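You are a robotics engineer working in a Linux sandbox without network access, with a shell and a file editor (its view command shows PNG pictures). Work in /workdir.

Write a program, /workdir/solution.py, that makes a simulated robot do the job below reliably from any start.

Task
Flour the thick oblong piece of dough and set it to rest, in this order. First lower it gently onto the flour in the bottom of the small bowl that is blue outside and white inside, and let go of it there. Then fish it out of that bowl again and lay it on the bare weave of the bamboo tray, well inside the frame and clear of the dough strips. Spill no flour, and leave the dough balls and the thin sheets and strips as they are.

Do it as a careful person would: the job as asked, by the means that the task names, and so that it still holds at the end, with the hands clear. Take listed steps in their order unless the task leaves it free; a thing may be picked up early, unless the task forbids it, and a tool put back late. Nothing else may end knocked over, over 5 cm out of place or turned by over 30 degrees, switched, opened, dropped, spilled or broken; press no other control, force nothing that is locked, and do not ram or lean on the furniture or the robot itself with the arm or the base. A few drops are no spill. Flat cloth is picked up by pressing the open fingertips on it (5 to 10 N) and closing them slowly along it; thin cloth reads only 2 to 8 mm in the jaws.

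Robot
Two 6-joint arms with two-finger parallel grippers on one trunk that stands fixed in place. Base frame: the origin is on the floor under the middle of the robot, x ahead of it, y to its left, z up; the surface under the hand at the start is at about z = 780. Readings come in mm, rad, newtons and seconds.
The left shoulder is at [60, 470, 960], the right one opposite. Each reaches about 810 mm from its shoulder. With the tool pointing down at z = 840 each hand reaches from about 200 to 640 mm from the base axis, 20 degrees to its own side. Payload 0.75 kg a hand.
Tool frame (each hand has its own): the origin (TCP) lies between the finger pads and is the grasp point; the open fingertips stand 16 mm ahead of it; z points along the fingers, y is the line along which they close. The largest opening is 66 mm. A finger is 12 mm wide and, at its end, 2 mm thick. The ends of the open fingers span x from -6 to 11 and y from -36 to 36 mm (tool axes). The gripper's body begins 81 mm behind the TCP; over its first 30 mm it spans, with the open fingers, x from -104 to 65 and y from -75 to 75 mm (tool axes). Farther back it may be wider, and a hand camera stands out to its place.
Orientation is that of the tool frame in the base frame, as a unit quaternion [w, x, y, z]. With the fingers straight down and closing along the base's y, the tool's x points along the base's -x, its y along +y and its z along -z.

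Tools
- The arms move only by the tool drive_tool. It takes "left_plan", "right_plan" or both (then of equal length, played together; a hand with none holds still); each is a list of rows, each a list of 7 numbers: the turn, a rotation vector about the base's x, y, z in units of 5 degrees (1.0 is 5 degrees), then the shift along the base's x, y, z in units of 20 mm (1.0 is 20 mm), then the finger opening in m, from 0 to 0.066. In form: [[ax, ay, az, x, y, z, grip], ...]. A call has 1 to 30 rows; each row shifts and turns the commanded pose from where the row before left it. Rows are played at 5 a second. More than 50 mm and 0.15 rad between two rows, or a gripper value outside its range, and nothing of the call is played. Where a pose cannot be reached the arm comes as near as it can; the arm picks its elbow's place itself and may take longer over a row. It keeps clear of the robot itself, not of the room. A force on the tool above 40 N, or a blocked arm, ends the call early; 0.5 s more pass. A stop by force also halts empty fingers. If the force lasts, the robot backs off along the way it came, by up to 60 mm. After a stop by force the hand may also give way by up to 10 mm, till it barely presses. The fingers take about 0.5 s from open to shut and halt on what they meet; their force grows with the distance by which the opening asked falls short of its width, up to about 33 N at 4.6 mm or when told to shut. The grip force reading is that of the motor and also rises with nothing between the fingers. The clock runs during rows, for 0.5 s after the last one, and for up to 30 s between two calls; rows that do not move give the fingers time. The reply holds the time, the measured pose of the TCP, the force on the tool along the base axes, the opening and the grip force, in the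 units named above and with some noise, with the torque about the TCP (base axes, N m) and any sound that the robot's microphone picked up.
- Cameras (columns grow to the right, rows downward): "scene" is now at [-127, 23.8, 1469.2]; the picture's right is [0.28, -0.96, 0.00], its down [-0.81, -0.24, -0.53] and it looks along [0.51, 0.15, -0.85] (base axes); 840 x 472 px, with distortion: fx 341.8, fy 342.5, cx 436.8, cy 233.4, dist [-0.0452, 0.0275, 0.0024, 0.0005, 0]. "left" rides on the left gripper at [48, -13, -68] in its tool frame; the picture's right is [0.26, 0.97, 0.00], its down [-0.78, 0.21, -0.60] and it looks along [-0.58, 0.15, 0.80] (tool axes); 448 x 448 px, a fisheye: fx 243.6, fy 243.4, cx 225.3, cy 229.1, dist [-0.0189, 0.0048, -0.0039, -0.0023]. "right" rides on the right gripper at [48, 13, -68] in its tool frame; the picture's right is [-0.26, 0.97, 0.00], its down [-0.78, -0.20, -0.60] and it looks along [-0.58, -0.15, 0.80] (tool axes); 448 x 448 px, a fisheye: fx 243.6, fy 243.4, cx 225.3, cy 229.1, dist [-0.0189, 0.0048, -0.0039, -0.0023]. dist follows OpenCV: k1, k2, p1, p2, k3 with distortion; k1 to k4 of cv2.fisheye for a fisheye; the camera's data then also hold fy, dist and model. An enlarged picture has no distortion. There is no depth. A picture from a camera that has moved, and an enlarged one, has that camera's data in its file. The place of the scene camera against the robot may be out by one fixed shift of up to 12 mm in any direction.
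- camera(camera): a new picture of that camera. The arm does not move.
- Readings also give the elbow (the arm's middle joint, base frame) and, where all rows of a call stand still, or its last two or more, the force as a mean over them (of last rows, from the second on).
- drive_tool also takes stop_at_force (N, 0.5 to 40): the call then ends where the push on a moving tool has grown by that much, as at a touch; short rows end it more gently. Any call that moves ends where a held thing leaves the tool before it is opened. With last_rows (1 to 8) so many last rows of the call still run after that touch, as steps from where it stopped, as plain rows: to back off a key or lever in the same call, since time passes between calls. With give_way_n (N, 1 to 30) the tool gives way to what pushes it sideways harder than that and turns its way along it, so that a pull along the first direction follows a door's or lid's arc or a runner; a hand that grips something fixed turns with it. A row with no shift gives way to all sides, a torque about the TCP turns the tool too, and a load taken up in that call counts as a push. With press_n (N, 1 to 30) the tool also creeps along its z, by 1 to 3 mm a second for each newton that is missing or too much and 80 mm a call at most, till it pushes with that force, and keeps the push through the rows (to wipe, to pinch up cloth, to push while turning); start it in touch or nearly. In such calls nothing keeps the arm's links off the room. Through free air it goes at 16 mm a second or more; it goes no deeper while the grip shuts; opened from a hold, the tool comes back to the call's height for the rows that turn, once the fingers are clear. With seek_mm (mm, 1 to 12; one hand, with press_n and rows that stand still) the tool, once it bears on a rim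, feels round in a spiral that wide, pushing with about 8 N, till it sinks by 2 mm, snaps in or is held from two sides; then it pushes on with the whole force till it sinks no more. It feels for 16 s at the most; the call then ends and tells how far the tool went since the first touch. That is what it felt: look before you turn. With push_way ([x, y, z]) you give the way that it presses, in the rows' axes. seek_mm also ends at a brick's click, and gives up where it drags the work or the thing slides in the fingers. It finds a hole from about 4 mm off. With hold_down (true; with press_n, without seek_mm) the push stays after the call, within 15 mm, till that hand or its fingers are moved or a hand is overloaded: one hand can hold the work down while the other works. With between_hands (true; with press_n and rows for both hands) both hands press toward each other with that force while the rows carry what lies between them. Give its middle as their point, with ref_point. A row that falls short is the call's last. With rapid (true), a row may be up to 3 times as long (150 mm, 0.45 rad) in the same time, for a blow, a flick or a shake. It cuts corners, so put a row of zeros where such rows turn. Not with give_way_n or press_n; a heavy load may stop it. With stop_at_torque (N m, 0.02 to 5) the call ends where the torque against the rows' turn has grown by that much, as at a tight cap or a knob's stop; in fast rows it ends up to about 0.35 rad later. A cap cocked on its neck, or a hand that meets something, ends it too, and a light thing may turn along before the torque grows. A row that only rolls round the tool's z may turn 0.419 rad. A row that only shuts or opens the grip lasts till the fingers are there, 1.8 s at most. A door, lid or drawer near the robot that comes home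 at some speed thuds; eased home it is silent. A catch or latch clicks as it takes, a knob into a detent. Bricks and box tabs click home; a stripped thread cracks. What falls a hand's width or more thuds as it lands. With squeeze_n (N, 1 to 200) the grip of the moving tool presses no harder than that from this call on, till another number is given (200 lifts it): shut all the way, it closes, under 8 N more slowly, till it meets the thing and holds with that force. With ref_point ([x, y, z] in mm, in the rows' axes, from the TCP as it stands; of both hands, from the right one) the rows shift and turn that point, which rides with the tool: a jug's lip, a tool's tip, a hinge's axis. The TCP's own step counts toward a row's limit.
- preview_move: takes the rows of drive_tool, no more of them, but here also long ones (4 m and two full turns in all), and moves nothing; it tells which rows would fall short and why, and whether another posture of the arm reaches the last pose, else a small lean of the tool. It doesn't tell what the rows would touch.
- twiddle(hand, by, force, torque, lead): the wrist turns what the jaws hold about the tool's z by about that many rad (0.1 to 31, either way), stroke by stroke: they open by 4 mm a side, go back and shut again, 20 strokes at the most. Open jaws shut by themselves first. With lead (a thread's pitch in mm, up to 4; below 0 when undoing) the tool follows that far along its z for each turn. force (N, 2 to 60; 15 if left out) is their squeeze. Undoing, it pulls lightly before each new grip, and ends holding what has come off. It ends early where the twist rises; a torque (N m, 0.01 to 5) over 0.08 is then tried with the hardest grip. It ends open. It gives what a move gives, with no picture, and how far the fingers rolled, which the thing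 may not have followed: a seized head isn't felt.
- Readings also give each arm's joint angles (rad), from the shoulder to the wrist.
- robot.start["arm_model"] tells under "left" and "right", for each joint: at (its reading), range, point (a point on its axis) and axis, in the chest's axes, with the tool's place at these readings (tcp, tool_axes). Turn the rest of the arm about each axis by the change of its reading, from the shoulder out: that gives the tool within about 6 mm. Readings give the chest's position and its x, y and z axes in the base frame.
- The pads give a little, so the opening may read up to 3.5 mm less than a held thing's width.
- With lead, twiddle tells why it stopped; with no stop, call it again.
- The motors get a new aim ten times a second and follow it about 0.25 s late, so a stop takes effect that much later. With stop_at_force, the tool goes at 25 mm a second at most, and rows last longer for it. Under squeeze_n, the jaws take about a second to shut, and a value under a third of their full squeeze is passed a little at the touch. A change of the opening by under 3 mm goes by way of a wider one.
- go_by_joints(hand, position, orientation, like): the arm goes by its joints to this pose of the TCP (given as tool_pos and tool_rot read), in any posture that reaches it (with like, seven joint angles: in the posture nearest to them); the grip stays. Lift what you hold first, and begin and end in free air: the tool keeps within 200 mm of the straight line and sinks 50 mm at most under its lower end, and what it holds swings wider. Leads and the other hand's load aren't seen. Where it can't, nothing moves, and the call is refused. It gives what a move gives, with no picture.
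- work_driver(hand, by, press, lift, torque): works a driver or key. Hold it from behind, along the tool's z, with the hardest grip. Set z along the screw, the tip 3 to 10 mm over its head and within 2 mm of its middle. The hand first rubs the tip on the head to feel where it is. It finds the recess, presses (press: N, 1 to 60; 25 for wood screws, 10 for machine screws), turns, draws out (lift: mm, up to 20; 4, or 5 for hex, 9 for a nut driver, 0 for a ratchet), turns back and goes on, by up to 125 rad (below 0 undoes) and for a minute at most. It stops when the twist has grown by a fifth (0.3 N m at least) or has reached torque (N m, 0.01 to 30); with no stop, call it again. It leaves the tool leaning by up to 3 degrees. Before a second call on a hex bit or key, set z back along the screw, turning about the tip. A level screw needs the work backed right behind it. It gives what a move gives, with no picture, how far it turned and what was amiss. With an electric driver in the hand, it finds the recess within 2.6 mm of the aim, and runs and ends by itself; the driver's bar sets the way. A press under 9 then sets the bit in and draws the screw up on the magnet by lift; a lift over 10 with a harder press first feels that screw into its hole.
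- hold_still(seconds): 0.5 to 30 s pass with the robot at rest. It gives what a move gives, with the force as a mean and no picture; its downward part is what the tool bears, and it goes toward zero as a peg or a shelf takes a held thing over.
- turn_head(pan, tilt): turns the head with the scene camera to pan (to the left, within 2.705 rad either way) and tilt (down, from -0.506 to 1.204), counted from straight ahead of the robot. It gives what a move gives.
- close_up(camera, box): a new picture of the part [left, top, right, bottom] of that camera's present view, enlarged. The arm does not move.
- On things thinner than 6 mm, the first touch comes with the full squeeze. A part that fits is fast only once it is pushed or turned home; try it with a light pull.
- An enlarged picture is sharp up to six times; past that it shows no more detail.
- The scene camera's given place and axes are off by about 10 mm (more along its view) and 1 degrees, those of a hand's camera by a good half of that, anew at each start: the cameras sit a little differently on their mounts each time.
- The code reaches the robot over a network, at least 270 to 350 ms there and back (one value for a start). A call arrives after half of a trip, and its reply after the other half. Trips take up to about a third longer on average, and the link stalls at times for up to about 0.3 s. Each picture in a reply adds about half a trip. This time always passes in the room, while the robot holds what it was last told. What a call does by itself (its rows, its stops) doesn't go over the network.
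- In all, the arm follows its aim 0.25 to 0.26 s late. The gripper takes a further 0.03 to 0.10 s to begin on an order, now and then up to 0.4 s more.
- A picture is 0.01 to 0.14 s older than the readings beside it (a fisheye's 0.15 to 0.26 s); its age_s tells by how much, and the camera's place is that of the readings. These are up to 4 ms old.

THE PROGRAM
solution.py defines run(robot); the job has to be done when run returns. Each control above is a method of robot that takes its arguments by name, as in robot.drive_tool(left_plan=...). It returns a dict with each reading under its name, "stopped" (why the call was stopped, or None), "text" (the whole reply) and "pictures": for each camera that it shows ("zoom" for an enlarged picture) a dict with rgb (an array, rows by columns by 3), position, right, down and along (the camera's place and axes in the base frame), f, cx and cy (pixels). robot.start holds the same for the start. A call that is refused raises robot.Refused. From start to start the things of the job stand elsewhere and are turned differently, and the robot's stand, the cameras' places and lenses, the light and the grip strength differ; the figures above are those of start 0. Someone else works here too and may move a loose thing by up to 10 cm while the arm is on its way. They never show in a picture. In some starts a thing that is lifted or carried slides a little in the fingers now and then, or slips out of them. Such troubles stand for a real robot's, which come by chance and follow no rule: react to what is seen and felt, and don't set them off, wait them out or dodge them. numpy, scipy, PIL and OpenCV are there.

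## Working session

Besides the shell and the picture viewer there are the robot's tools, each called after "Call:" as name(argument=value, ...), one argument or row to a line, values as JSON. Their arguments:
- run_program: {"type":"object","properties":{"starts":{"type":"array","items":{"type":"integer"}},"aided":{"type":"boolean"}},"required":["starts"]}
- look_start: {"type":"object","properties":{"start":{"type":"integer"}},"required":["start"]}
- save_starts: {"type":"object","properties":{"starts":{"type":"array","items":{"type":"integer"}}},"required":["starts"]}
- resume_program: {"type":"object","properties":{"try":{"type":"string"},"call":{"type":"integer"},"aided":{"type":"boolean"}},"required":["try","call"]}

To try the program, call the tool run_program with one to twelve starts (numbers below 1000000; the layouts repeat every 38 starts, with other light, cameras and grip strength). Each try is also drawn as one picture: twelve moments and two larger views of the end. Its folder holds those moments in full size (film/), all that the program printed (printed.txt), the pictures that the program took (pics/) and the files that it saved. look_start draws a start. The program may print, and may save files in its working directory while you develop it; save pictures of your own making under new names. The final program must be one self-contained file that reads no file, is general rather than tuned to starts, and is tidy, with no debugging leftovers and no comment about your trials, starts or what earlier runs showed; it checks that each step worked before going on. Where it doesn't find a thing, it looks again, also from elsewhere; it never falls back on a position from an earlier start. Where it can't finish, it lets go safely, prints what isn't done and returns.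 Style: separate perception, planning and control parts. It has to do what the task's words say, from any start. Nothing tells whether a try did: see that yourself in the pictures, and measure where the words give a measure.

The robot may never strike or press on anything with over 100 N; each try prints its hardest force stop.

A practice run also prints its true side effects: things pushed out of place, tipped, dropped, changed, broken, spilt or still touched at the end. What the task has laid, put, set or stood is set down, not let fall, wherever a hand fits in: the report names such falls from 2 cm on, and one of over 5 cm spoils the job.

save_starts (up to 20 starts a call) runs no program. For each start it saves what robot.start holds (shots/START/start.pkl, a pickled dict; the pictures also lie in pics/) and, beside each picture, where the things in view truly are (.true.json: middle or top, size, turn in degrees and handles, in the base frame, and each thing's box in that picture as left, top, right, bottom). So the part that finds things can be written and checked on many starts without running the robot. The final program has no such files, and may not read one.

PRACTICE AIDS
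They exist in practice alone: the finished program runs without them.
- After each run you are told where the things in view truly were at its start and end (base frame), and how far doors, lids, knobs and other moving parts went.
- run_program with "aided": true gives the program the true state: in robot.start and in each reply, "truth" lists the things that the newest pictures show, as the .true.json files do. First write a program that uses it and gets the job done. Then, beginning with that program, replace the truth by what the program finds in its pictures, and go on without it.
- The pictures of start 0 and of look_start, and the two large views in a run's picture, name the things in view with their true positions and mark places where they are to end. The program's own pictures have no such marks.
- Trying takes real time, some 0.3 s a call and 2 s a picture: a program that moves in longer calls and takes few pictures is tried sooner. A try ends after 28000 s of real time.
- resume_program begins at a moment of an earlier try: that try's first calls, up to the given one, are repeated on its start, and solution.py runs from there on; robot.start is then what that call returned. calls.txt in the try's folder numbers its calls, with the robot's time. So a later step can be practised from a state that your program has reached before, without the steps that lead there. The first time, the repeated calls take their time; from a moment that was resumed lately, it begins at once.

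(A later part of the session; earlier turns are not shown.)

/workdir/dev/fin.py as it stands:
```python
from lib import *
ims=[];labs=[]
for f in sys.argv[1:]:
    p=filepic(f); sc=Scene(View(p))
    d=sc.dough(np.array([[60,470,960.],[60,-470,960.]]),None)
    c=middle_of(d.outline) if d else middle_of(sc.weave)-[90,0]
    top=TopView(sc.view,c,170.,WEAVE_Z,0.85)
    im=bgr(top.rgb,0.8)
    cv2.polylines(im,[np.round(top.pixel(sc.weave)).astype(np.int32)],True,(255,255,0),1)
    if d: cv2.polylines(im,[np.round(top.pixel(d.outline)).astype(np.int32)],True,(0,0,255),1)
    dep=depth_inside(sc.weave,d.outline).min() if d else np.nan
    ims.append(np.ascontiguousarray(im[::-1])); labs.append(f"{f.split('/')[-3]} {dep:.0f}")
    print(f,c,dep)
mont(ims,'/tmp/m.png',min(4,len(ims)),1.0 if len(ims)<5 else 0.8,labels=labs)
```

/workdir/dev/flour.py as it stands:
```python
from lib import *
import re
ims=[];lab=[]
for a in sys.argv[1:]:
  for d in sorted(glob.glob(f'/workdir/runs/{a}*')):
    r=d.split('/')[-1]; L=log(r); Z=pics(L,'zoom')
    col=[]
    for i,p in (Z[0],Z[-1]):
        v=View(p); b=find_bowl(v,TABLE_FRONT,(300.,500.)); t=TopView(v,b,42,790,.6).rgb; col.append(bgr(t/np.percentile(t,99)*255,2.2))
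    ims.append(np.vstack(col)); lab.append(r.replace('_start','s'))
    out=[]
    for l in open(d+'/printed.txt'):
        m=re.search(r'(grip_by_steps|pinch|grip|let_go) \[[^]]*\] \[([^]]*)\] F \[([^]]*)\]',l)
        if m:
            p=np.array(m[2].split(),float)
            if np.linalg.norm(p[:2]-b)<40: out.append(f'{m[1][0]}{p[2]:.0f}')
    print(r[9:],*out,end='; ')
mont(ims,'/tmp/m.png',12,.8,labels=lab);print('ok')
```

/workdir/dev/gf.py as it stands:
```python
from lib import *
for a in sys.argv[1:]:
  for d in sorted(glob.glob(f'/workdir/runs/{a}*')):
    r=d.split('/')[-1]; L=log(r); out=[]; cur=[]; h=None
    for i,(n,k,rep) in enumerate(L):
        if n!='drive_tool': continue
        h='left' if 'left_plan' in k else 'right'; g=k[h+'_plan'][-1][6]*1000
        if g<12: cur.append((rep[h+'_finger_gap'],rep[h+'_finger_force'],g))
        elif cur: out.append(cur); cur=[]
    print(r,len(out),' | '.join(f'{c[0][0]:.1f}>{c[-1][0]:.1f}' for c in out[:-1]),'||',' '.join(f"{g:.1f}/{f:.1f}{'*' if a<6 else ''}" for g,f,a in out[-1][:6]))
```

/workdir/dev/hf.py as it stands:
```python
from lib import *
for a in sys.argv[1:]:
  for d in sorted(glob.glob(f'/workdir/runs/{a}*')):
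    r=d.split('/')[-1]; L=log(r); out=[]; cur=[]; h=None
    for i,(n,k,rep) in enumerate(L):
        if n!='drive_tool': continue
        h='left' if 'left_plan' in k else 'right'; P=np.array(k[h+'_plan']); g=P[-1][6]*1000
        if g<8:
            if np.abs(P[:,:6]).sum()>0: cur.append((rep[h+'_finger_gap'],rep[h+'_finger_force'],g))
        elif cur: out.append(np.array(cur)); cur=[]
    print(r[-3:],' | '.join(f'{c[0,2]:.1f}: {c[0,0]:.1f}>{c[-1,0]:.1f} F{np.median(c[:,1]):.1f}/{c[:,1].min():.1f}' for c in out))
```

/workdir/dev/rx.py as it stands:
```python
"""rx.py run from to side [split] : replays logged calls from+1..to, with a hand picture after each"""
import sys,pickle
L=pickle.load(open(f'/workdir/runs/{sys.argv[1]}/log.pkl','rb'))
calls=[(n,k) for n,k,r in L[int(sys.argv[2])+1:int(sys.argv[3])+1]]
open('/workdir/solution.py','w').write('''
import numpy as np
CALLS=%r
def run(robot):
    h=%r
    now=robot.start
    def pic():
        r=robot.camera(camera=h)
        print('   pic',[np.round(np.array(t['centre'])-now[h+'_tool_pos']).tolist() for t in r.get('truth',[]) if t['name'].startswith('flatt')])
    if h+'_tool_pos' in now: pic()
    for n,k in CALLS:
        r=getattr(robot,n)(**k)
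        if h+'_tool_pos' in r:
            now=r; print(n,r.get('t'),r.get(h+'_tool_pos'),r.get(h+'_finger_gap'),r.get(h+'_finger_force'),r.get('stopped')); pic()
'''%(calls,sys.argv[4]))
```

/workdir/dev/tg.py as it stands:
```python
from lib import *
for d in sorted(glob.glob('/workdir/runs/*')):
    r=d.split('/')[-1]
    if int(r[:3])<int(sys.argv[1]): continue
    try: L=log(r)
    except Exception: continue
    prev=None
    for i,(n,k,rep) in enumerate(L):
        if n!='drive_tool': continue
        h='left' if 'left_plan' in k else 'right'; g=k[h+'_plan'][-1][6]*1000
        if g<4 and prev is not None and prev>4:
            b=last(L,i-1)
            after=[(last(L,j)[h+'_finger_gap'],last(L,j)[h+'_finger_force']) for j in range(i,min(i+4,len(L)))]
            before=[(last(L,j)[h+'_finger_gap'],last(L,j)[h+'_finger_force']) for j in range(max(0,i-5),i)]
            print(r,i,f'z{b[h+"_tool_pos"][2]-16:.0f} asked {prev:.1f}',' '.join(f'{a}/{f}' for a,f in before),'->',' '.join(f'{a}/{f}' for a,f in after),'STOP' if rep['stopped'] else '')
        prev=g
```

Call:
run_program(
  starts=[295,296,297,298,299,300,301,302,303,304,305,306],
)

```text
start 295: the program ran to its end; ended at 191 s after 100 calls; force stops 0; side effects: none; picture: runs/108_start295/film.png
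truly, at the start (base frame, mm): flattened dough piece middle [427.0, -215.0, 784.0]; cereal bowl middle [302.0, 90.0, 814.0], turned 20.0 degrees; bamboo tray middle [730.0, 422.0, 796.0], turned -90.0 degrees; floury dough bowl middle [608.0, 58.0, 827.0], turned -90.0 degrees; dough lump middle [616.0, 74.0, 827.0]; purple spatula middle [522.0, -296.0, 784.0], turned -151.0 degrees
truly, at the end (base frame, mm): flattened dough piece middle [668.0, 448.0, 797.0]; cereal bowl middle [302.0, 90.0, 814.0], turned 20.0 degrees; bamboo tray middle [730.0, 422.0, 796.0], turned -90.0 degrees; pasta machine crank middle [503.0, -495.0, 871.0], turned to -0.0 degrees (shut 0.0, open 360.0); left wide noodle roller middle [563.0, -600.0, 887.0], turned to 0.0 degrees (shut 0.0, open 360.0); right wide noodle roller middle [562.0, -617.0, 887.0], turned to 0.0 degrees (shut 0.0, open 360.0); plain roller middle [566.0, -548.0, 880.0], turned to -0.0 degrees (shut 0.0, open 360.0); left fine noodle roller middle [561.0, -635.0, 887.0], turned to 0.0 degrees (shut 0.0, open 360.0); right fine noodle roller middle [560.0, -652.0, 887.0], turned to 0.0 degrees (shut 0.0, open 360.0); thickness dial middle [668.0, -536.0, 880.0], turned to 45.0 degrees (shut 0.0, open 270.0)
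truly, parts that move: pasta machine crank turns from 0 (shut) to 360 (open) degrees: -0 at the start, -0 to -0 on the way, -0 at the end; right wide noodle roller turns from 0 (shut) to 360 (open) degrees: 0 at the start, 0 to 0 on the way, 0 at the end; plain roller turns from 0 (shut) to 360 (open) degrees: -0 at the start, -0 to -0 on the way, -0 at the end; left fine noodle roller turns from 0 (shut) to 360 (open) degrees: 0 at the start, 0 to 0 on the way, 0 at the end; right fine noodle roller turns from 0 (shut) to 360 (open) degrees: 0 at the start, 0 to 0 on the way, 0 at the end; thickness dial turns from 0 (shut) to 270 (open) degrees: 45 at the start, 45 to 45 on the way, 45 at the end; left wide noodle roller turns from 0 (shut) to 360 (open) degrees: 0 at the start, 0 to 0 on the way, 0 at the end

start 296: the program ran to its end; ended at 183 s after 104 calls; force stops 0; side effects: none; picture: runs/108_start296/film.png
truly, at the start (base frame, mm): flattened dough piece middle [427.0, -215.0, 784.0]; cereal bowl middle [383.0, 21.0, 814.0], turned -5.0 degrees; bamboo tray middle [743.0, 440.0, 796.0], turned 86.0 degrees; purple spatula middle [522.0, -296.0, 784.0], turned -151.0 degrees; floury dough bowl middle [608.0, 58.0, 827.0], turned -90.0 degrees; dough lump middle [616.0, 74.0, 827.0]; pasta machine crank middle [503.0, -495.0, 871.0], turned to -0.0 degrees (shut 0.0, open 360.0)
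truly, at the end (base frame, mm): flattened dough piece middle [638.0, 372.0, 797.0]; cereal bowl middle [383.0, 21.0, 814.0], turned -5.0 degrees; bamboo tray middle [743.0, 440.0, 796.0], turned 86.0 degrees; pasta machine crank middle [503.0, -495.0, 871.0], turned to -0.0 degrees (shut 0.0, open 360.0); left wide noodle roller middle [563.0, -599.0, 887.0], turned to 0.0 degrees (shut 0.0, open 360.0); right wide noodle roller middle [562.0, -616.0, 887.0], turned to 0.0 degrees (shut 0.0, open 360.0); plain roller middle [566.0, -548.0, 880.0], turned to -0.0 degrees (shut 0.0, open 360.0); left fine noodle roller middle [561.0, -635.0, 887.0], turned to 0.0 degrees (shut 0.0, open 360.0); right fine noodle roller middle [560.0, -652.0, 887.0], turned to 0.0 degrees (shut 0.0, open 360.0); thickness dial middle [668.0, -536.0, 880.0], turned to 45.0 degrees (shut 0.0, open 270.0); rested dough strip middle [613.0, 551.0, 791.0], its own corners [[686.0, 533.0, 790.0], [687.0, 559.0, 790.0], [539.0, 569.0, 790.0], [538.0, 543.0, 790.0]], 100% lying open; rested dough strip middle [612.0, 475.0, 791.0], its own corners [[689.0, 455.0, 790.0], [691.0, 481.0, 791.0], [534.0, 495.0, 791.0], [532.0, 468.0, 791.0]], 100% lying open; rested dough strip middle [626.0, 589.0, 791.0], its own corners [[707.0, 565.0, 791.0], [710.0, 594.0, 791.0], [545.0, 611.0, 790.0], [542.0, 582.0, 791.0]], 100% lying open; rested dough strip middle [625.0, 512.0, 791.0], its own corners [[713.0, 492.0, 790.0], [714.0, 523.0, 791.0], [537.0, 532.0, 791.0], [536.0, 501.0, 791.0]], 100% lying open
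truly, parts that move: pasta machine crank turns from 0 (shut) to 360 (open) degrees: -0 at the start, -0 to -0 on the way, -0 at the end; left wide noodle roller turns from 0 (shut) to 360 (open) degrees: 0 at the start, 0 to 0 on the way, 0 at the end; right wide noodle roller turns from 0 (shut) to 360 (open) degrees: 0 at the start, 0 to 0 on the way, 0 at the end; plain roller turns from 0 (shut) to 360 (open) degrees: -0 at the start, -0 to -0 on the way, -0 at the end; left fine noodle roller turns from 0 (shut) to 360 (open) degrees: 0 at the start, 0 to 0 on the way, 0 at the end; thickness dial turns from 0 (shut) to 270 (open) degrees: 45 at the start, 45 to 45 on the way, 45 at the end; right fine noodle roller turns from 0 (shut) to 360 (open) degrees: 0 at the start, 0 to 0 on the way, 0 at the end

start 297: the program ran to its end; ended at 197 s after 106 calls; force stops 0; side effects: none; picture: runs/108_start297/film.png
truly, at the start (base frame, mm): flattened dough piece middle [427.0, -215.0, 784.0]; cereal bowl middle [346.0, 119.0, 814.0], turned -57.0 degrees; bamboo tray middle [730.0, 422.0, 796.0], turned -90.0 degrees; dough lump middle [616.0, 74.0, 827.0]; floury dough bowl middle [608.0, 58.0, 827.0], turned -90.0 degrees
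truly, at the end (base frame, mm): flattened dough piece middle [672.0, 462.0, 798.0]; cereal bowl middle [346.0, 119.0, 814.0], turned -57.0 degrees; bamboo tray middle [730.0, 422.0, 796.0], turned -90.0 degrees; pasta machine crank middle [503.0, -495.0, 871.0], turned to -0.0 degrees (shut 0.0, open 360.0); left wide noodle roller middle [563.0, -600.0, 887.0], turned to 0.0 degrees (shut 0.0, open 360.0); right wide noodle roller middle [562.0, -617.0, 887.0], turned to 0.0 degrees (shut 0.0, open 360.0); plain roller middle [566.0, -548.0, 880.0], turned to -0.0 degrees (shut 0.0, open 360.0); left fine noodle roller middle [561.0, -635.0, 887.0], turned to 0.0 degrees (shut 0.0, open 360.0); right fine noodle roller middle [560.0, -652.0, 887.0], turned to 0.0 degrees (shut 0.0, open 360.0); thickness dial middle [668.0, -536.0, 880.0], turned to 45.0 degrees (shut 0.0, open 270.0)
truly, parts that move: pasta machine crank turns from 0 (shut) to 360 (open) degrees: -0 at the start, -0 to -0 on the way, -0 at the end; right wide noodle roller turns from 0 (shut) to 360 (open) degrees: 0 at the start, 0 to 0 on the way, 0 at the end; plain roller turns from 0 (shut) to 360 (open) degrees: -0 at the start, -0 to -0 on the way, -0 at the end; right fine noodle roller turns from 0 (shut) to 360 (open) degrees: 0 at the start, 0 to 0 on the way, 0 at the end; thickness dial turns from 0 (shut) to 270 (open) degrees: 45 at the start, 45 to 45 on the way, 45 at the end; left wide noodle roller turns from 0 (shut) to 360 (open) degrees: 0 at the start, 0 to 0 on the way, 0 at the end; left fine noodle roller turns from 0 (shut) to 360 (open) degrees: 0 at the start, 0 to 0 on the way, 0 at the end

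start 298: the program ran to its end; ended at 203 s after 112 calls; force stops 0; side effects: none; picture: runs/108_start298/film.png
truly, at the start (base frame, mm): flattened dough piece middle [427.0, -215.0, 784.0]; cereal bowl middle [290.0, 100.0, 814.0], turned -100.0 degrees; bamboo tray middle [755.0, 444.0, 796.0], turned -90.0 degrees; floury dough bowl middle [608.0, 58.0, 827.0], turned -90.0 degrees; dough lump middle [616.0, 74.0, 827.0]; purple spatula middle [522.0, -296.0, 784.0], turned -151.0 degrees
truly, at the end (base frame, mm): flattened dough piece middle [677.0, 458.0, 796.0]; cereal bowl middle [290.0, 100.0, 814.0], turned -100.0 degrees; bamboo tray middle [755.0, 444.0, 796.0], turned -90.0 degrees; pasta machine crank middle [503.0, -495.0, 871.0], turned to -0.0 degrees (shut 0.0, open 360.0); left wide noodle roller middle [563.0, -599.0, 887.0], turned to 0.0 degrees (shut 0.0, open 360.0); right wide noodle roller middle [562.0, -616.0, 887.0], turned to 0.0 degrees (shut 0.0, open 360.0); plain roller middle [566.0, -548.0, 880.0], turned to -0.0 degrees (shut 0.0, open 360.0); left fine noodle roller middle [561.0, -635.0, 887.0], turned to 0.0 degrees (shut 0.0, open 360.0); right fine noodle roller middle [560.0, -652.0, 887.0], turned to 0.0 degrees (shut 0.0, open 360.0); thickness dial middle [668.0, -536.0, 880.0], turned to 45.0 degrees (shut 0.0, open 270.0)
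truly, parts that move: pasta machine crank turns from 0 (shut) to 360 (open) degrees: -0 at the start, -0 to -0 on the way, -0 at the end; plain roller turns from 0 (shut) to 360 (open) degrees: -0 at the start, -0 to -0 on the way, -0 at the end; left fine noodle roller turns from 0 (shut) to 360 (open) degrees: 0 at the start, 0 to 0 on the way, 0 at the end; thickness dial turns from 0 (shut) to 270 (open) degrees: 45 at the start, 45 to 45 on the way, 45 at the end; left wide noodle roller turns from 0 (shut) to 360 (open) degrees: 0 at the start, 0 to 0 on the way, 0 at the end; right wide noodle roller turns from 0 (shut) to 360 (open) degrees: 0 at the start, 0 to 0 on the way, 0 at the end; right fine noodle roller turns from 0 (shut) to 360 (open) degrees: 0 at the start, 0 to 0 on the way, 0 at the end

start 299: the program ran to its end; ended at 253 s after 143 calls; force stops 0; side effects: none; picture: runs/108_start299/film.png
truly, at the start (base frame, mm): flattened dough piece middle [427.0, -215.0, 784.0]; cereal bowl middle [364.0, 120.0, 814.0], turned -69.0 degrees; bamboo tray middle [730.0, 422.0, 796.0], turned -90.0 degrees; dough lump middle [616.0, 74.0, 827.0]; floury dough bowl middle [608.0, 58.0, 827.0], turned -90.0 degrees
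truly, at the end (base frame, mm): flattened dough piece middle [675.0, 445.0, 796.0]; cereal bowl middle [364.0, 120.0, 814.0], turned -69.0 degrees; bamboo tray middle [730.0, 422.0, 796.0], turned -90.0 degrees; pasta machine crank middle [503.0, -495.0, 871.0], turned to -0.0 degrees (shut 0.0, open 360.0); left wide noodle roller middle [563.0, -600.0, 887.0], turned to 0.0 degrees (shut 0.0, open 360.0); right wide noodle roller middle [562.0, -617.0, 887.0], turned to 0.0 degrees (shut 0.0, open 360.0); plain roller middle [566.0, -548.0, 880.0], turned to -0.0 degrees (shut 0.0, open 360.0); left fine noodle roller middle [561.0, -635.0, 887.0], turned to 0.0 degrees (shut 0.0, open 360.0); right fine noodle roller middle [560.0, -652.0, 887.0], turned to 0.0 degrees (shut 0.0, open 360.0); thickness dial middle [668.0, -536.0, 880.0], turned to 45.0 degrees (shut 0.0, open 270.0); purple spatula middle [522.0, -296.0, 784.0], turned -151.0 degrees
truly, parts that move: pasta machine crank turns from 0 (shut) to 360 (open) degrees: -0 at the start, -0 to -0 on the way, -0 at the end; plain roller turns from 0 (shut) to 360 (open) degrees: -0 at the start, -0 to -0 on the way, -0 at the end; left wide noodle roller turns from 0 (shut) to 360 (open) degrees: 0 at the start, 0 to 0 on the way, 0 at the end; right wide noodle roller turns from 0 (shut) to 360 (open) degrees: 0 at the start, 0 to 0 on the way, 0 at the end; left fine noodle roller turns from 0 (shut) to 360 (open) degrees: 0 at the start, 0 to 0 on the way, 0 at the end; right fine noodle roller turns from 0 (shut) to 360 (open) degrees: 0 at the start, 0 to 0 on the way, 0 at the end; thickness dial turns from 0 (shut) to 270 (open) degrees: 45 at the start, 45 to 45 on the way, 45 at the end

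start 300: the program ran to its end; ended at 186 s after 101 calls; force stops 0; side effects: none; picture: runs/108_start300/film.png
truly, at the start (base frame, mm): flattened dough piece middle [427.0, -215.0, 784.0]; cereal bowl middle [369.0, 94.0, 814.0], turned 107.0 degrees; bamboo tray middle [741.0, 439.0, 796.0], turned 89.0 degrees; purple spatula middle [522.0, -296.0, 784.0], turned -151.0 degrees; floury dough bowl middle [608.0, 58.0, 827.0], turned -90.0 degrees; dough lump middle [616.0, 74.0, 827.0]; rested dough strip middle [608.0, 468.0, 791.0], its own corners [[687.0, 451.0, 790.0], [687.0, 478.0, 791.0], [530.0, 484.0, 791.0], [529.0, 457.0, 791.0]], 100% lying open
truly, at the end (base frame, mm): flattened dough piece middle [621.0, 362.0, 798.0]; cereal bowl middle [369.0, 94.0, 814.0], turned 107.0 degrees; bamboo tray middle [741.0, 439.0, 796.0], turned 89.0 degrees; pasta machine crank middle [503.0, -495.0, 871.0], turned to -0.0 degrees (shut 0.0, open 360.0); left wide noodle roller middle [563.0, -600.0, 887.0], turned to 0.0 degrees (shut 0.0, open 360.0); right wide noodle roller middle [562.0, -617.0, 887.0], turned to 0.0 degrees (shut 0.0, open 360.0); plain roller middle [566.0, -548.0, 880.0], turned to -0.0 degrees (shut 0.0, open 360.0); left fine noodle roller middle [561.0, -635.0, 887.0], turned to 0.0 degrees (shut 0.0, open 360.0); right fine noodle roller middle [560.0, -652.0, 887.0], turned to 0.0 degrees (shut 0.0, open 360.0); thickness dial middle [668.0, -536.0, 880.0], turned to 45.0 degrees (shut 0.0, open 270.0); rested dough strip middle [605.0, 544.0, 791.0], its own corners [[680.0, 529.0, 790.0], [680.0, 555.0, 790.0], [531.0, 558.0, 790.0], [531.0, 532.0, 790.0]], 100% lying open; rested dough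 strip middle [617.0, 581.0, 791.0], its own corners [[699.0, 562.0, 791.0], [700.0, 591.0, 791.0], [535.0, 600.0, 790.0], [533.0, 571.0, 791.0]], 100% lying open; rested dough strip middle [608.0, 468.0, 791.0], its own corners [[687.0, 451.0, 790.0], [687.0, 478.0, 791.0], [530.0, 484.0, 791.0], [529.0, 457.0, 791.0]], 100% lying open; rested dough strip middle [620.0, 505.0, 791.0], its own corners [[708.0, 489.0, 790.0], [708.0, 520.0, 791.0], [531.0, 520.0, 791.0], [532.0, 489.0, 791.0]], 100% lying open
truly, parts that move: pasta machine crank turns from 0 (shut) to 360 (open) degrees: -0 at the start, -0 to -0 on the way, -0 at the end; right wide noodle roller turns from 0 (shut) to 360 (open) degrees: 0 at the start, 0 to 0 on the way, 0 at the end; plain roller turns from 0 (shut) to 360 (open) degrees: -0 at the start, -0 to -0 on the way, -0 at the end; left wide noodle roller turns from 0 (shut) to 360 (open) degrees: 0 at the start, 0 to 0 on the way, 0 at the end; right fine noodle roller turns from 0 (shut) to 360 (open) degrees: 0 at the start, 0 to 0 on the way, 0 at the end; thickness dial turns from 0 (shut) to 270 (open) degrees: 45 at the start, 45 to 45 on the way, 45 at the end; left fine noodle roller turns from 0 (shut) to 360 (open) degrees: 0 at the start, 0 to 0 on the way, 0 at the end

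start 301: the program ran to its end; ended at 205 s after 110 calls; force stops 0; side effects: none; picture: runs/108_start301/film.png
truly, at the start (base frame, mm): flattened dough piece middle [427.0, -215.0, 784.0]; cereal bowl middle [328.0, 64.0, 814.0], turned 55.0 degrees; bamboo tray middle [730.0, 422.0, 796.0], turned -90.0 degrees; dough lump middle [616.0, 74.0, 827.0]; floury dough bowl middle [608.0, 58.0, 827.0], turned -90.0 degrees
truly, at the end (base frame, mm): flattened dough piece middle [660.0, 473.0, 798.0]; cereal bowl middle [328.0, 64.0, 814.0], turned 55.0 degrees; bamboo tray middle [730.0, 422.0, 796.0], turned -90.0 degrees; pasta machine crank middle [503.0, -495.0, 871.0], turned to -0.0 degrees (shut 0.0, open 360.0); left wide noodle roller middle [563.0, -600.0, 887.0], turned to 0.0 degrees (shut 0.0, open 360.0); right wide noodle roller middle [562.0, -617.0, 887.0], turned to 0.0 degrees (shut 0.0, open 360.0); plain roller middle [566.0, -548.0, 880.0], turned to -0.0 degrees (shut 0.0, open 360.0); left fine noodle roller middle [561.0, -635.0, 887.0], turned to 0.0 degrees (shut 0.0, open 360.0); right fine noodle roller middle [560.0, -652.0, 887.0], turned to 0.0 degrees (shut 0.0, open 360.0); thickness dial middle [668.0, -536.0, 880.0], turned to 45.0 degrees (shut 0.0, open 270.0)
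truly, parts that move: pasta machine crank turns from 0 (shut) to 360 (open) degrees: -0 at the start, -0 to -0 on the way, -0 at the end; right fine noodle roller turns from 0 (shut) to 360 (open) degrees: 0 at the start, 0 to 0 on the way, 0 at the end; left wide noodle roller turns from 0 (shut) to 360 (open) degrees: 0 at the start, 0 to 0 on the way, 0 at the end; right wide noodle roller turns from 0 (shut) to 360 (open) degrees: 0 at the start, 0 to 0 on the way, 0 at the end; plain roller turns from 0 (shut) to 360 (open) degrees: -0 at the start, -0 to -0 on the way, -0 at the end; thickness dial turns from 0 (shut) to 270 (open) degrees: 45 at the start, 45 to 45 on the way, 45 at the end; left fine noodle roller turns from 0 (shut) to 360 (open) degrees: 0 at the start, 0 to 0 on the way, 0 at the end

start 302: the program ran to its end; ended at 188 s after 102 calls; force stops 0; side effects: none; picture: runs/108_start302/film.png
truly, at the start (base frame, mm): flattened dough piece middle [427.0, -165.0, 784.0]; cereal bowl middle [339.0, 76.0, 814.0], turned -164.0 degrees; bamboo tray middle [645.0, 496.0, 796.0], turned 88.0 degrees; purple spatula middle [522.0, -246.0, 784.0], turned -151.0 degrees; floury dough bowl middle [608.0, 108.0, 827.0], turned -90.0 degrees; dough lump middle [616.0, 124.0, 827.0]; pasta machine crank middle [503.0, -445.0, 871.0], turned to -0.0 degrees (shut 0.0, open 360.0); dough sheet middle [676.0, -235.0, 782.0]
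truly, at the end (base frame, mm): flattened dough piece middle [657.0, 434.0, 797.0]; cereal bowl middle [339.0, 76.0, 814.0], turned -164.0 degrees; bamboo tray middle [645.0, 496.0, 796.0], turned 88.0 degrees; pasta machine crank middle [503.0, -445.0, 871.0], turned to -0.0 degrees (shut 0.0, open 360.0); right wide noodle roller middle [562.0, -566.0, 887.0], turned to 0.0 degrees (shut 0.0, open 360.0); left fine noodle roller middle [561.0, -585.0, 887.0], turned to 0.0 degrees (shut 0.0, open 360.0); left wide noodle roller middle [563.0, -549.0, 887.0], turned to 0.0 degrees (shut 0.0, open 360.0); right fine noodle roller middle [560.0, -602.0, 887.0], turned to 0.0 degrees (shut 0.0, open 360.0); plain roller middle [566.0, -498.0, 880.0], turned to -0.0 degrees (shut 0.0, open 360.0); rested dough strip middle [513.0, 527.0, 791.0], its own corners [[591.0, 509.0, 790.0], [592.0, 536.0, 791.0], [434.0, 544.0, 791.0], [433.0, 517.0, 791.0]], 100% lying open; rested dough strip middle [511.0, 603.0, 791.0], its own corners [[585.0, 587.0, 790.0], [585.0, 613.0, 790.0], [437.0, 619.0, 790.0], [436.0, 593.0, 790.0]], 100% lying open; rested dough strip middle [525.0, 564.0, 791.0], its own corners [[613.0, 547.0, 790.0], [613.0, 578.0, 791.0], [436.0, 581.0, 791.0], [436.0, 550.0, 791.0]], 100% lying open; rested dough strip middle [523.0, 641.0, 791.0], its own corners [[605.0, 620.0, 791.0], [607.0, 649.0, 791.0], [441.0, 661.0, 790.0], [440.0, 632.0, 791.0]], 100% lying open; thickness dial middle [668.0, -486.0, 880.0], turned to 45.0 degrees (shut 0.0, open 270.0)
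truly, parts that move: pasta machine crank turns from 0 (shut) to 360 (open) degrees: -0 at the start, -0 to -0 on the way, -0 at the end; right wide noodle roller turns from 0 (shut) to 360 (open) degrees: 0 at the start, 0 to 0 on the way, 0 at the end; left wide noodle roller turns from 0 (shut) to 360 (open) degrees: 0 at the start, 0 to 0 on the way, 0 at the end; plain roller turns from 0 (shut) to 360 (open) degrees: -0 at the start, -0 to -0 on the way, -0 at the end; right fine noodle roller turns from 0 (shut) to 360 (open) degrees: 0 at the start, 0 to 0 on the way, 0 at the end; thickness dial turns from 0 (shut) to 270 (open) degrees: 45 at the start, 45 to 45 on the way, 45 at the end; left fine noodle roller turns from 0 (shut) to 360 (open) degrees: 0 at the start, 0 to 0 on the way, 0 at the end

start 303: the program ran to its end; ended at 238 s after 134 calls; force stops 0; side effects: none; picture: runs/108_start303/film.png
truly, at the start (base frame, mm): flattened dough piece middle [477.0, -215.0, 784.0]; cereal bowl middle [394.0, 103.0, 814.0], turned -168.0 degrees; bamboo tray middle [780.0, 423.0, 796.0], turned -90.0 degrees; dough lump middle [666.0, 74.0, 827.0]; floury dough bowl middle [658.0, 58.0, 827.0], turned -90.0 degrees; purple spatula middle [572.0, -296.0, 784.0], turned -151.0 degrees
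truly, at the end (base frame, mm): flattened dough piece middle [691.0, 465.0, 796.0]; cereal bowl middle [394.0, 103.0, 814.0], turned -168.0 degrees; bamboo tray middle [780.0, 423.0, 796.0], turned -90.0 degrees; pasta machine crank middle [553.0, -495.0, 871.0], turned to -0.0 degrees (shut 0.0, open 360.0); left wide noodle roller middle [613.0, -599.0, 887.0], turned to 0.0 degrees (shut 0.0, open 360.0); right wide noodle roller middle [612.0, -616.0, 887.0], turned to 0.0 degrees (shut 0.0, open 360.0); left fine noodle roller middle [611.0, -635.0, 887.0], turned to 0.0 degrees (shut 0.0, open 360.0); plain roller middle [616.0, -548.0, 880.0], turned to -0.0 degrees (shut 0.0, open 360.0); right fine noodle roller middle [610.0, -652.0, 887.0], turned to 0.0 degrees (shut 0.0, open 360.0)
truly, parts that move: pasta machine crank turns from 0 (shut) to 360 (open) degrees: -0 at the start, -0 to -0 on the way, -0 at the end; right wide noodle roller turns from 0 (shut) to 360 (open) degrees: 0 at the start, 0 to 0 on the way, 0 at the end; plain roller turns from 0 (shut) to 360 (open) degrees: -0 at the start, -0 to -0 on the way, -0 at the end; right fine noodle roller turns from 0 (shut) to 360 (open) degrees: 0 at the start, 0 to 0 on the way, 0 at the end; left wide noodle roller turns from 0 (shut) to 360 (open) degrees: 0 at the start, 0 to 0 on the way, 0 at the end; thickness dial turns from 0 (shut) to 270 (open) degrees: 45 at the start, 45 to 45 on the way, 45 at the end; left fine noodle roller turns from 0 (shut) to 360 (open) degrees: 0 at the start, 0 to 0 on the way, 0 at the end

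start 304: the program ran to its end; ended at 230 s after 132 calls; force stops 0; side effects: none; picture: runs/108_start304/film.png
truly, at the start (base frame, mm): flattened dough piece middle [427.0, -165.0, 784.0]; cereal bowl middle [283.0, 183.0, 814.0], turned -112.0 degrees; bamboo tray middle [730.0, 472.0, 796.0], turned -90.0 degrees; floury dough bowl middle [608.0, 108.0, 827.0], turned -90.0 degrees; dough lump middle [616.0, 124.0, 827.0]; purple spatula middle [522.0, -246.0, 784.0], turned -151.0 degrees
truly, at the end (base frame, mm): flattened dough piece middle [664.0, 485.0, 797.0]; cereal bowl middle [283.0, 183.0, 814.0], turned -112.0 degrees; bamboo tray middle [730.0, 472.0, 796.0], turned -90.0 degrees; pasta machine crank middle [503.0, -445.0, 871.0], turned to -0.0 degrees (shut 0.0, open 360.0); left fine noodle roller middle [561.0, -585.0, 887.0], turned to 0.0 degrees (shut 0.0, open 360.0); right wide noodle roller middle [562.0, -567.0, 887.0], turned to 0.0 degrees (shut 0.0, open 360.0); right fine noodle roller middle [560.0, -602.0, 887.0], turned to 0.0 degrees (shut 0.0, open 360.0); left wide noodle roller middle [563.0, -550.0, 887.0], turned to 0.0 degrees (shut 0.0, open 360.0); plain roller middle [566.0, -498.0, 880.0], turned to -0.0 degrees (shut 0.0, open 360.0); thickness dial middle [668.0, -486.0, 880.0], turned to 45.0 degrees (shut 0.0, open 270.0)
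truly, parts that move: pasta machine crank turns from 0 (shut) to 360 (open) degrees: -0 at the start, -0 to -0 on the way, -0 at the end; right wide noodle roller turns from 0 (shut) to 360 (open) degrees: 0 at the start, 0 to 0 on the way, 0 at the end; right fine noodle roller turns from 0 (shut) to 360 (open) degrees: 0 at the start, 0 to 0 on the way, 0 at the end; plain roller turns from 0 (shut) to 360 (open) degrees: -0 at the start, -0 to -0 on the way, -0 at the end; thickness dial turns from 0 (shut) to 270 (open) degrees: 45 at the start, 45 to 45 on the way, 45 at the end; left wide noodle roller turns from 0 (shut) to 360 (open) degrees: 0 at the start, 0 to 0 on the way, 0 at the end; left fine noodle roller turns from 0 (shut) to 360 (open) degrees: 0 at the start, 0 to 0 on the way, 0 at the end

start 305: the program ran to its end; ended at 188 s after 102 calls; force stops 0; side effects: none; picture: runs/108_start305/film.png
truly, at the start (base frame, mm): flattened dough piece middle [427.0, -215.0, 784.0]; cereal bowl middle [280.0, 116.0, 814.0], turned -58.0 degrees; bamboo tray middle [742.0, 454.0, 796.0], turned 89.0 degrees; floury dough bowl middle [608.0, 58.0, 827.0], turned -90.0 degrees; dough lump middle [616.0, 74.0, 827.0]; purple spatula middle [522.0, -296.0, 784.0], turned -151.0 degrees
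truly, at the end (base frame, mm): flattened dough piece middle [641.0, 392.0, 796.0]; cereal bowl middle [280.0, 116.0, 814.0], turned -58.0 degrees; bamboo tray middle [742.0, 454.0, 796.0], turned 89.0 degrees; pasta machine crank middle [503.0, -495.0, 871.0], turned to -0.0 degrees (shut 0.0, open 360.0); left wide noodle roller middle [563.0, -599.0, 887.0], turned to 0.0 degrees (shut 0.0, open 360.0); right wide noodle roller middle [562.0, -616.0, 887.0], turned to 0.0 degrees (shut 0.0, open 360.0); plain roller middle [566.0, -548.0, 880.0], turned to -0.0 degrees (shut 0.0, open 360.0); left fine noodle roller middle [561.0, -635.0, 887.0], turned to 0.0 degrees (shut 0.0, open 360.0); right fine noodle roller middle [560.0, -652.0, 887.0], turned to 0.0 degrees (shut 0.0, open 360.0); thickness dial middle [668.0, -536.0, 880.0], turned to 45.0 degrees (shut 0.0, open 270.0); rested dough strip middle [606.0, 559.0, 791.0], its own corners [[681.0, 544.0, 790.0], [681.0, 570.0, 790.0], [532.0, 573.0, 790.0], [532.0, 547.0, 790.0]], 100% lying open; rested dough strip middle [609.0, 483.0, 791.0], its own corners [[688.0, 466.0, 790.0], [688.0, 493.0, 791.0], [531.0, 499.0, 791.0], [530.0, 472.0, 791.0]], 100% lying open; rested dough strip middle [618.0, 597.0, 791.0], its own corners [[700.0, 577.0, 791.0], [701.0, 606.0, 791.0], [536.0, 615.0, 790.0], [535.0, 587.0, 791.0]], 100% lying open; rested dough strip middle [621.0, 521.0, 791.0], its own corners [[709.0, 505.0, 790.0], [709.0, 535.0, 791.0], [532.0, 536.0, 791.0], [533.0, 505.0, 791.0]], 100% lying open
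truly, parts that move: pasta machine crank turns from 0 (shut) to 360 (open) degrees: -0 at the start, -0 to -0 on the way, -0 at the end; right wide noodle roller turns from 0 (shut) to 360 (open) degrees: 0 at the start, 0 to 0 on the way, 0 at the end; left wide noodle roller turns from 0 (shut) to 360 (open) degrees: 0 at the start, 0 to 0 on the way, 0 at the end; plain roller turns from 0 (shut) to 360 (open) degrees: -0 at the start, -0 to -0 on the way, -0 at the end; right fine noodle roller turns from 0 (shut) to 360 (open) degrees: 0 at the start, 0 to 0 on the way, 0 at the end; thickness dial turns from 0 (shut) to 270 (open) degrees: 45 at the start, 45 to 45 on the way, 45 at the end; left fine noodle roller turns from 0 (shut) to 360 (open) degrees: 0 at the start, 0 to 0 on the way, 0 at the end

start 306: the program ran to its end; ended at 239 s after 129 calls; force stops 0; side effects: none; picture: runs/108_start306/film.png
truly, at the start (base frame, mm): flattened dough piece middle [427.0, -265.0, 784.0]; cereal bowl middle [328.0, -4.0, 814.0], turned -60.0 degrees; bamboo tray middle [730.0, 373.0, 796.0], turned -90.0 degrees; dough lump middle [616.0, 24.0, 827.0]; floury dough bowl middle [608.0, 8.0, 827.0], turned -90.0 degrees
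truly, at the end (base frame, mm): flattened dough piece middle [670.0, 418.0, 799.0]; cereal bowl middle [328.0, -4.0, 814.0], turned -60.0 degrees; bamboo tray middle [730.0, 373.0, 796.0], turned -90.0 degrees; pasta machine crank middle [503.0, -545.0, 871.0], turned to -0.0 degrees (shut 0.0, open 360.0); plain roller middle [566.0, -598.0, 880.0], turned to -0.0 degrees (shut 0.0, open 360.0); left wide noodle roller middle [563.0, -649.0, 887.0], turned to 0.0 degrees (shut 0.0, open 360.0); right wide noodle roller middle [562.0, -666.0, 887.0], turned to 0.0 degrees (shut 0.0, open 360.0); left fine noodle roller middle [561.0, -685.0, 887.0], turned to 0.0 degrees (shut 0.0, open 360.0); right fine noodle roller middle [560.0, -702.0, 887.0], turned to 0.0 degrees (shut 0.0, open 360.0); thickness dial middle [668.0, -586.0, 880.0], turned to 45.0 degrees (shut 0.0, open 270.0); purple spatula middle [522.0, -346.0, 784.0], turned -151.0 degrees
truly, parts that move: pasta machine crank turns from 0 (shut) to 360 (open) degrees: -0 at the start, -0 to -0 on the way, -0 at the end; plain roller turns from 0 (shut) to 360 (open) degrees: -0 at the start, -0 to -0 on the way, -0 at the end; right wide noodle roller turns from 0 (shut) to 360 (open) degrees: 0 at the start, 0 to 0 on the way, 0 at the end; left wide noodle roller turns from 0 (shut) to 360 (open) degrees: 0 at the start, 0 to 0 on the way, 0 at the end; left fine noodle roller turns from 0 (shut) to 360 (open) degrees: 0 at the start, 0 to 0 on the way, 0 at the end; right fine noodle roller turns from 0 (shut) to 360 (open) degrees: 0 at the start, 0 to 0 on the way, 0 at the end; thickness dial turns from 0 (shut) to 270 (open) degrees: 45 at the start, 45 to 45 on the way, 45 at the end
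```

```bash
cd /workdir/dev; grep -H "Looking again\|Not done" ../runs/108_*/printed.txt; grep -l "^Done" ../runs/108_*/printed.txt | wc -l; python hf.py 108; python gf.py 108 | cut -d'|' -f2-; python tg.py 108; python flour.py 108; python fin.py $(for d in ../runs/108_*; do ls $d/pics/*_zoom.png | tail -1; done)
```

```text
../runs/108_start306/printed.txt:Looking again, since the left hand has lost the dough.
12
295 7.0: 11.1>11.0 F1.6/1.4 | 4.5: 4.7>4.7 F3.1/2.3
296 7.0: 7.7>7.7 F1.3/0.7 | 4.5: 5.9>5.8 F1.6/1.1
297 7.0: 10.6>11.9 F1.2/0.4 | 4.5: 4.7>4.7 F2.4/2.3
298 7.0: 7.7>7.6 F2.8/2.4 | 4.5: 5.3>5.3 F2.1/1.5
299 7.0: 8.0>8.0 F1.3/1.0 | 7.0: 7.1>6.7 F2.3/2.1 | 4.5: 8.4>4.6 F3.1/1.0
300 7.0: 9.2>9.2 F2.1/1.4 | 4.5: 8.1>8.1 F2.0/1.6
301 7.0: 10.3>9.9 F1.8/1.4 | 4.5: 4.8>4.8 F2.0/1.4
302 7.0: 10.1>10.0 F1.9/1.4 | 4.5: 5.5>5.5 F1.6/1.3
303 7.0: 10.0>9.9 F1.8/1.3 | 7.0: 7.9>7.8 F2.4/1.9 | 4.5: 5.2>5.3 F2.3/1.8
304 7.0: 9.8>9.3 F2.2/1.9 | 7.0: 7.4>7.3 F3.1/2.1 | 4.5: 6.0>6.0 F1.5/0.9
305 7.0: 10.2>10.5 F1.4/1.0 | 4.5: 5.4>5.3 F2.0/1.4
306 7.0: 6.7>6.7 F2.2/1.9 | 4.5: 7.4>1.9 F1.5/1.4 | 4.5: 5.0>5.0 F2.2/1.8
| 5.7/6.4 4.8/3.7* 4.8/3.9* 4.7/2.8* 4.7/3.4* 4.7/3.2*
| 8.6/0.2 5.9/1.8* 5.9/1.3* 5.9/1.6* 5.9/1.7* 5.9/1.7*
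| 8.2/0.5 4.8/2.9* 4.8/2.7* 4.7/2.3* 4.7/2.4* 4.7/2.5*
| 8.4/1.0 5.5/2.3* 5.5/2.5* 5.3/1.7* 5.3/2.4* 5.3/2.3*
 11.0>6.7 || 8.5/1.8 8.4/1.7* 8.4/1.8* 8.4/1.1* 8.4/1.1* 8.4/1.5*
| 8.5/2.6 8.2/2.5* 8.1/2.3* 8.1/2.3* 8.1/1.7* 8.1/2.5*
| 8.6/0.5 3.2/20.6* 4.8/1.8* 4.8/1.8* 4.8/1.8* 4.8/2.4*
| 8.1/0.1 5.6/1.8* 5.6/1.8* 5.5/1.4* 5.5/1.6* 5.5/1.3*
 11.2>7.8 || 8.1/0.0 5.3/1.9* 5.3/1.8* 5.2/2.5* 5.2/2.3* 5.2/2.3*
 14.2>7.3 || 12.2/0.2 5.8/2.1* 5.8/1.7* 6.0/1.7* 6.0/1.9* 6.0/1.4*
| 8.5/0.2 5.6/2.1* 5.6/2.4* 5.4/2.3* 5.4/2.0* 5.4/2.7*
 7.5>1.9 || 7.8/0.7 5.0/1.8* 5.0/1.9* 5.0/2.2* 5.0/2.5* 5.0/2.3*
295 l799 p801; 296 l803 p801; 297 l801 p802; 298 l802 p804; 299 l801 p801; 300 l799 p801; 301 l798 p800; 302 l802 p802; 303 l802 p802; 304 l803 p802; 305 l797 p803; 306 l801 p800; ok
../runs/108_start295/pics/125_zoom.png [644.04 454.02] 64.62197768561404
../runs/108_start296/pics/128_zoom.png [682.59 370.82] 52.27505886226322
../runs/108_start297/pics/132_zoom.png [677.65 477.5 ] 76.94153624668537
../runs/108_start298/pics/139_zoom.png [687.73 465.25] 79.39773296511683
../runs/108_start299/pics/172_zoom.png [687.96 404.65] 60.166435825965294
../runs/108_start300/pics/126_zoom.png [605.86 334.37] 42.04759208325728
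../runs/108_start301/pics/136_zoom.png [665.45 502.92] 87.6426310035862
../runs/108_start302/pics/127_zoom.png [656.98 409.33] 59.464274989274024
../runs/108_start303/pics/163_zoom.png [678.91 429.76] 66.0
../runs/108_start304/pics/160_zoom.png [663.01 496.62] 67.05221845696084
../runs/108_start305/pics/127_zoom.png [683.56 419.05] 37.94733192202055
../runs/108_start306/pics/157_zoom.png [711.41 435.29] 78.23042886243178
```

View /tmp/m.png

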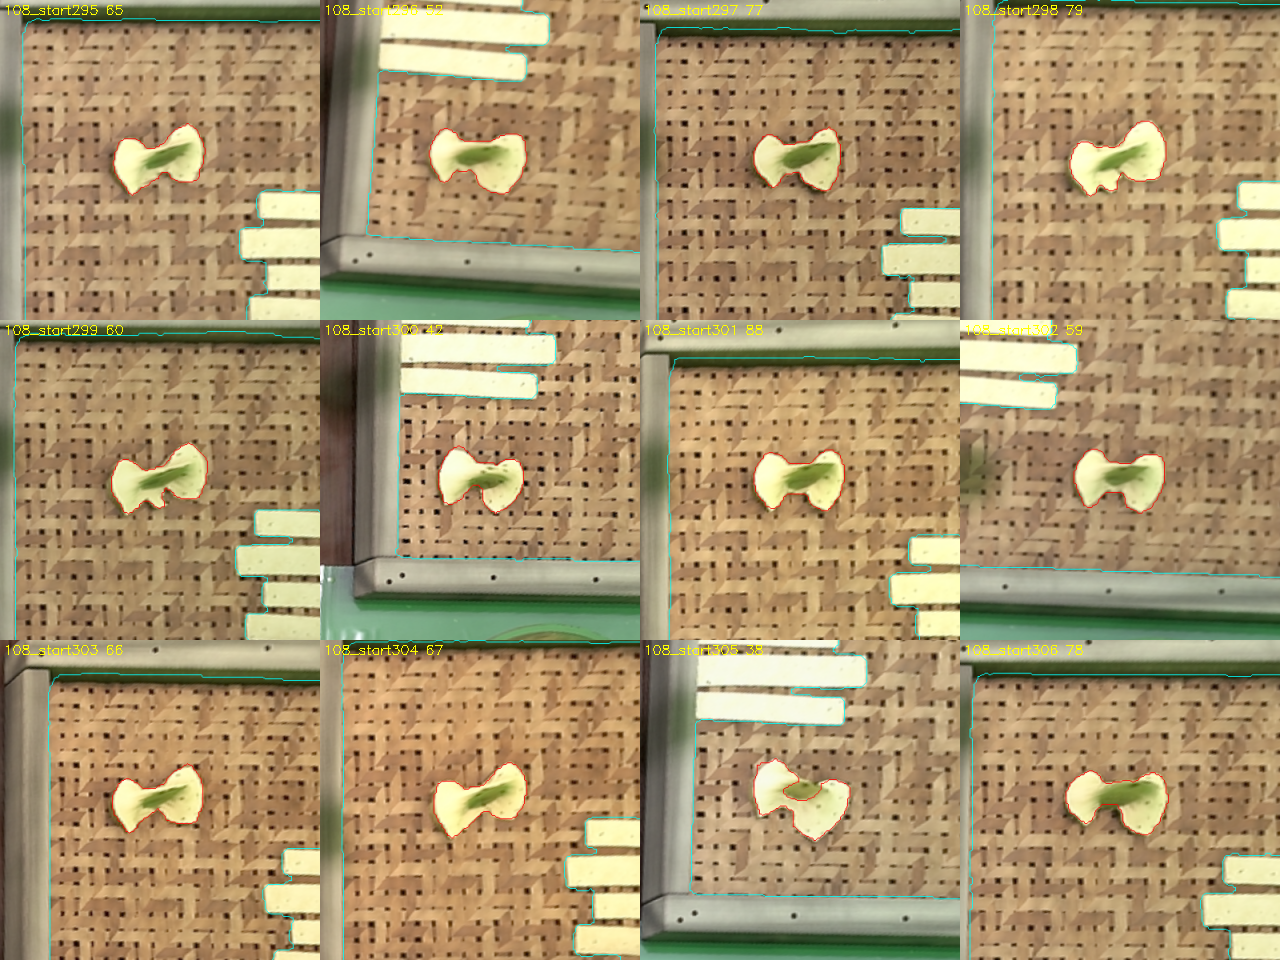

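```bash
cd /workdir/dev; grep -n -B12 -A14 "Looking again" ../runs/108_start306/printed.txt | cut -c1-170; cat > lg.py <<'E'
import pickle,sys
L=pickle.load(open(f'/workdir/runs/{sys.argv[1]}/log.pkl','rb')); h=sys.argv[4]
for i in range(int(sys.argv[2]),int(sys.argv[3])):
    n,k,r=L[i]
    kk={a:(len(b),b[0][-1],b[-1][-1]) if 'plan' in a else b for a,b in k.items()}
    print(i,n,kk,r.get('t'),r.get(h+'_tool_pos'),r.get(h+'_finger_gap'),r.get(h+'_finger_force'),r.get('stopped'))
E
python lg.py 108_start306 82 96 left
```

```text
105-[77] t149 l [323.9  -7.9 818.1] err [ 0.  -0.2  0.1] rot [-0.1 -0.  -0.3] hd 89 lean 0 F [ 2. -5.  6.] gap 38.4 0.0
106-[78] t151 sink [4.] [324.5  -7.3 814.1] F [ 2. -6.  4.] gap 38.4 0.1
107-[79] t152 sink [4.] [324.5  -6.8 810.2] F [ 3. -5.  5.] gap 38.4 0.0
108-[80] t153 sink [4.] [324.6  -7.  806.4] F [ 1. -5.  6.] gap 38.4 0.1
109-[81] t154 sink [1.4] [324.6  -6.7 804.6] F [ 2. -6.  6.] gap 38.4 0.0
110-[86] t162 pinch [] [324.3  -4.6 800.4] F [ 1. -4.  4.] gap 7.5 1.2
111-[87] t164 l [326.7  -8.9 844.9] err [ 2.4 -4.3 -0.1] rot [ 0.2 -0.  -0.1] hd 90 lean 0 F [ -2.   1. -10.] gap 7.4 1.4
112-[88] t165 l [329.9 -13.3 879.7] err [ 3.2 -4.4  5.7] rot [-1.1 -0.5  0.2] hd 90 lean 1 F [-1.  1. -9.] gap 7.4 1.5
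113-    yaw_for 175
114-    detour [370.1 274.4]
115-   STOP stopped in row 12 (left hand): the held thing left the tool; the commanded pose is now the
116-[91] t172 l [362.  234.9 888.9] err [ -8.2 -39.5  14.9] rot [ 0.5 -2.2 -7.8] hd 140 lean 2 F [-8.  6. -0.] gap 5.4 0.1
117:Looking again, since the left hand has lost the dough.
118-[92] t174 let_go [38.] [362.5 234.4 889.2] F [-8.  7.  0.] gap 38.0 0.0
119-[93] t176 l [363.1 233.6 904.4] err [ 0.6 -0.8 -3.6] rot [0.3 0.6 0. ] hd 140 lean 2 F [  1.   1. -10.] gap 38.0 0.0
120-[94] t178 l [ 303.1  557.2 1040.9] err [ 3.  -2.6  0.8] rot [-0.3  0.1 -0.4] hd 180 lean 0 F [-9. -5. -8.] gap 38.0 0.0
121-[95] pic ['zoom']
122-    site_at Site(place=array([353.9, 231.8]), z=780.0, in_bowl=False, crease=None)
123-    plan_grasp [352.8 236.3] yaw 134 w 32.8 mid [353.9 231.8] area 4524
124-    tray_site Site(place=array([669.5, 409.1]), z=789.0, in_bowl=False, crease=None)
125-[96] t183 l [664.7 409.6 909.9] err [ -4.8   0.5 -14.1] rot [-0.1 -6.   0.3] hd 175 lean 12 F [-30.   3.  -5.] gap 65.8 0.1
126-[97] pic ['left']
127-    find_spot [-4. 10.]
128-[98] t187 l [356.1 233.3 916.1] err [ 2.2  1.5 12.1] rot [-1.3  0.2 -0. ] hd 134 lean 1 F [13. -9. -3.] gap 65.8 0.0
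129-[99] pic ['left']
130-    plan_grasp [350.9 233.8] yaw 144 w 21.0 mid [357.2 228.9] area 3806
131-[100] t189 l [347.8 236.3 872.3] err [-3.1  2.5 -1.7] rot [ 0.6  0.6 -0.4] hd 144 lean 1 F [ 4. -0.  6.] gap 65.8 0.2
82 drive_tool {'left_plan': (6, 0.0343, 0.0158), 'squeeze_n': 200.0} 156.5 [325.4, -4.1, 818.5] 15.6 0.0 None
83 drive_tool {'left_plan': (1, 0.012199999999999999, 0.012199999999999999), 'squeeze_n': 200.0} 158.1 [325.7, -3.8, 818.2] 12.3 0.2 None
84 drive_tool {'left_plan': (1, 0.0086, 0.0086), 'squeeze_n': 200.0} 159.4 [325.0, -4.1, 817.9] 7.5 1.5 None
85 drive_tool {'left_plan': (1, 0.0045, 0.0045), 'squeeze_n': 2.0} 160.5 [325.0, -3.9, 817.6] 7.5 1.6 None
86 drive_tool {'left_plan': (1, 0.0045, 0.0045)} 161.6 [325.0, -3.9, 817.4] 7.5 1.2 None
87 drive_tool {'left_plan': (7, 0.0045, 0.0045)} 163.9 [327.4, -8.2, 861.9] 7.4 1.4 None
88 drive_tool {'left_plan': (3, 0.0045, 0.0045)} 165.4 [330.5, -12.3, 896.6] 7.4 1.5 None
89 drive_tool {'left_plan': (12, 0.0045, 0.0045)} 168.8 [361.7, 237.2, 905.8] 1.9 22.4 stopped in row 12 (left hand): the held thing left the tool; the commanded pose is now the measured one
90 hold_still {'seconds': 0.5} 170.1 [361.5, 236.0, 905.8] 5.4 0.1 None
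91 hold_still {'seconds': 0.5} 171.5 [361.7, 235.8, 905.9] 5.4 0.1 None
92 drive_tool {'left_plan': (9, 0.009022222222222221, 0.038), 'squeeze_n': 200.0} 174.2 [362.2, 235.3, 906.2] 38.0 0.0 None
93 drive_tool {'left_plan': (2, 0.038, 0.038)} 175.5 [363.0, 234.4, 921.4] 38.0 0.0 None
94 drive_tool {'left_plan': (9, 0.038, 0.038)} 178.2 [302.5, 558.1, 1057.8] 38.0 0.0 None
95 close_up {'camera': 'scene', 'box': [206, 126, 623, 344]} None None None None None
```

```bash
cd /workdir/dev; python rx.py 108_start306 89 92 left
```

```text
(no output)
```

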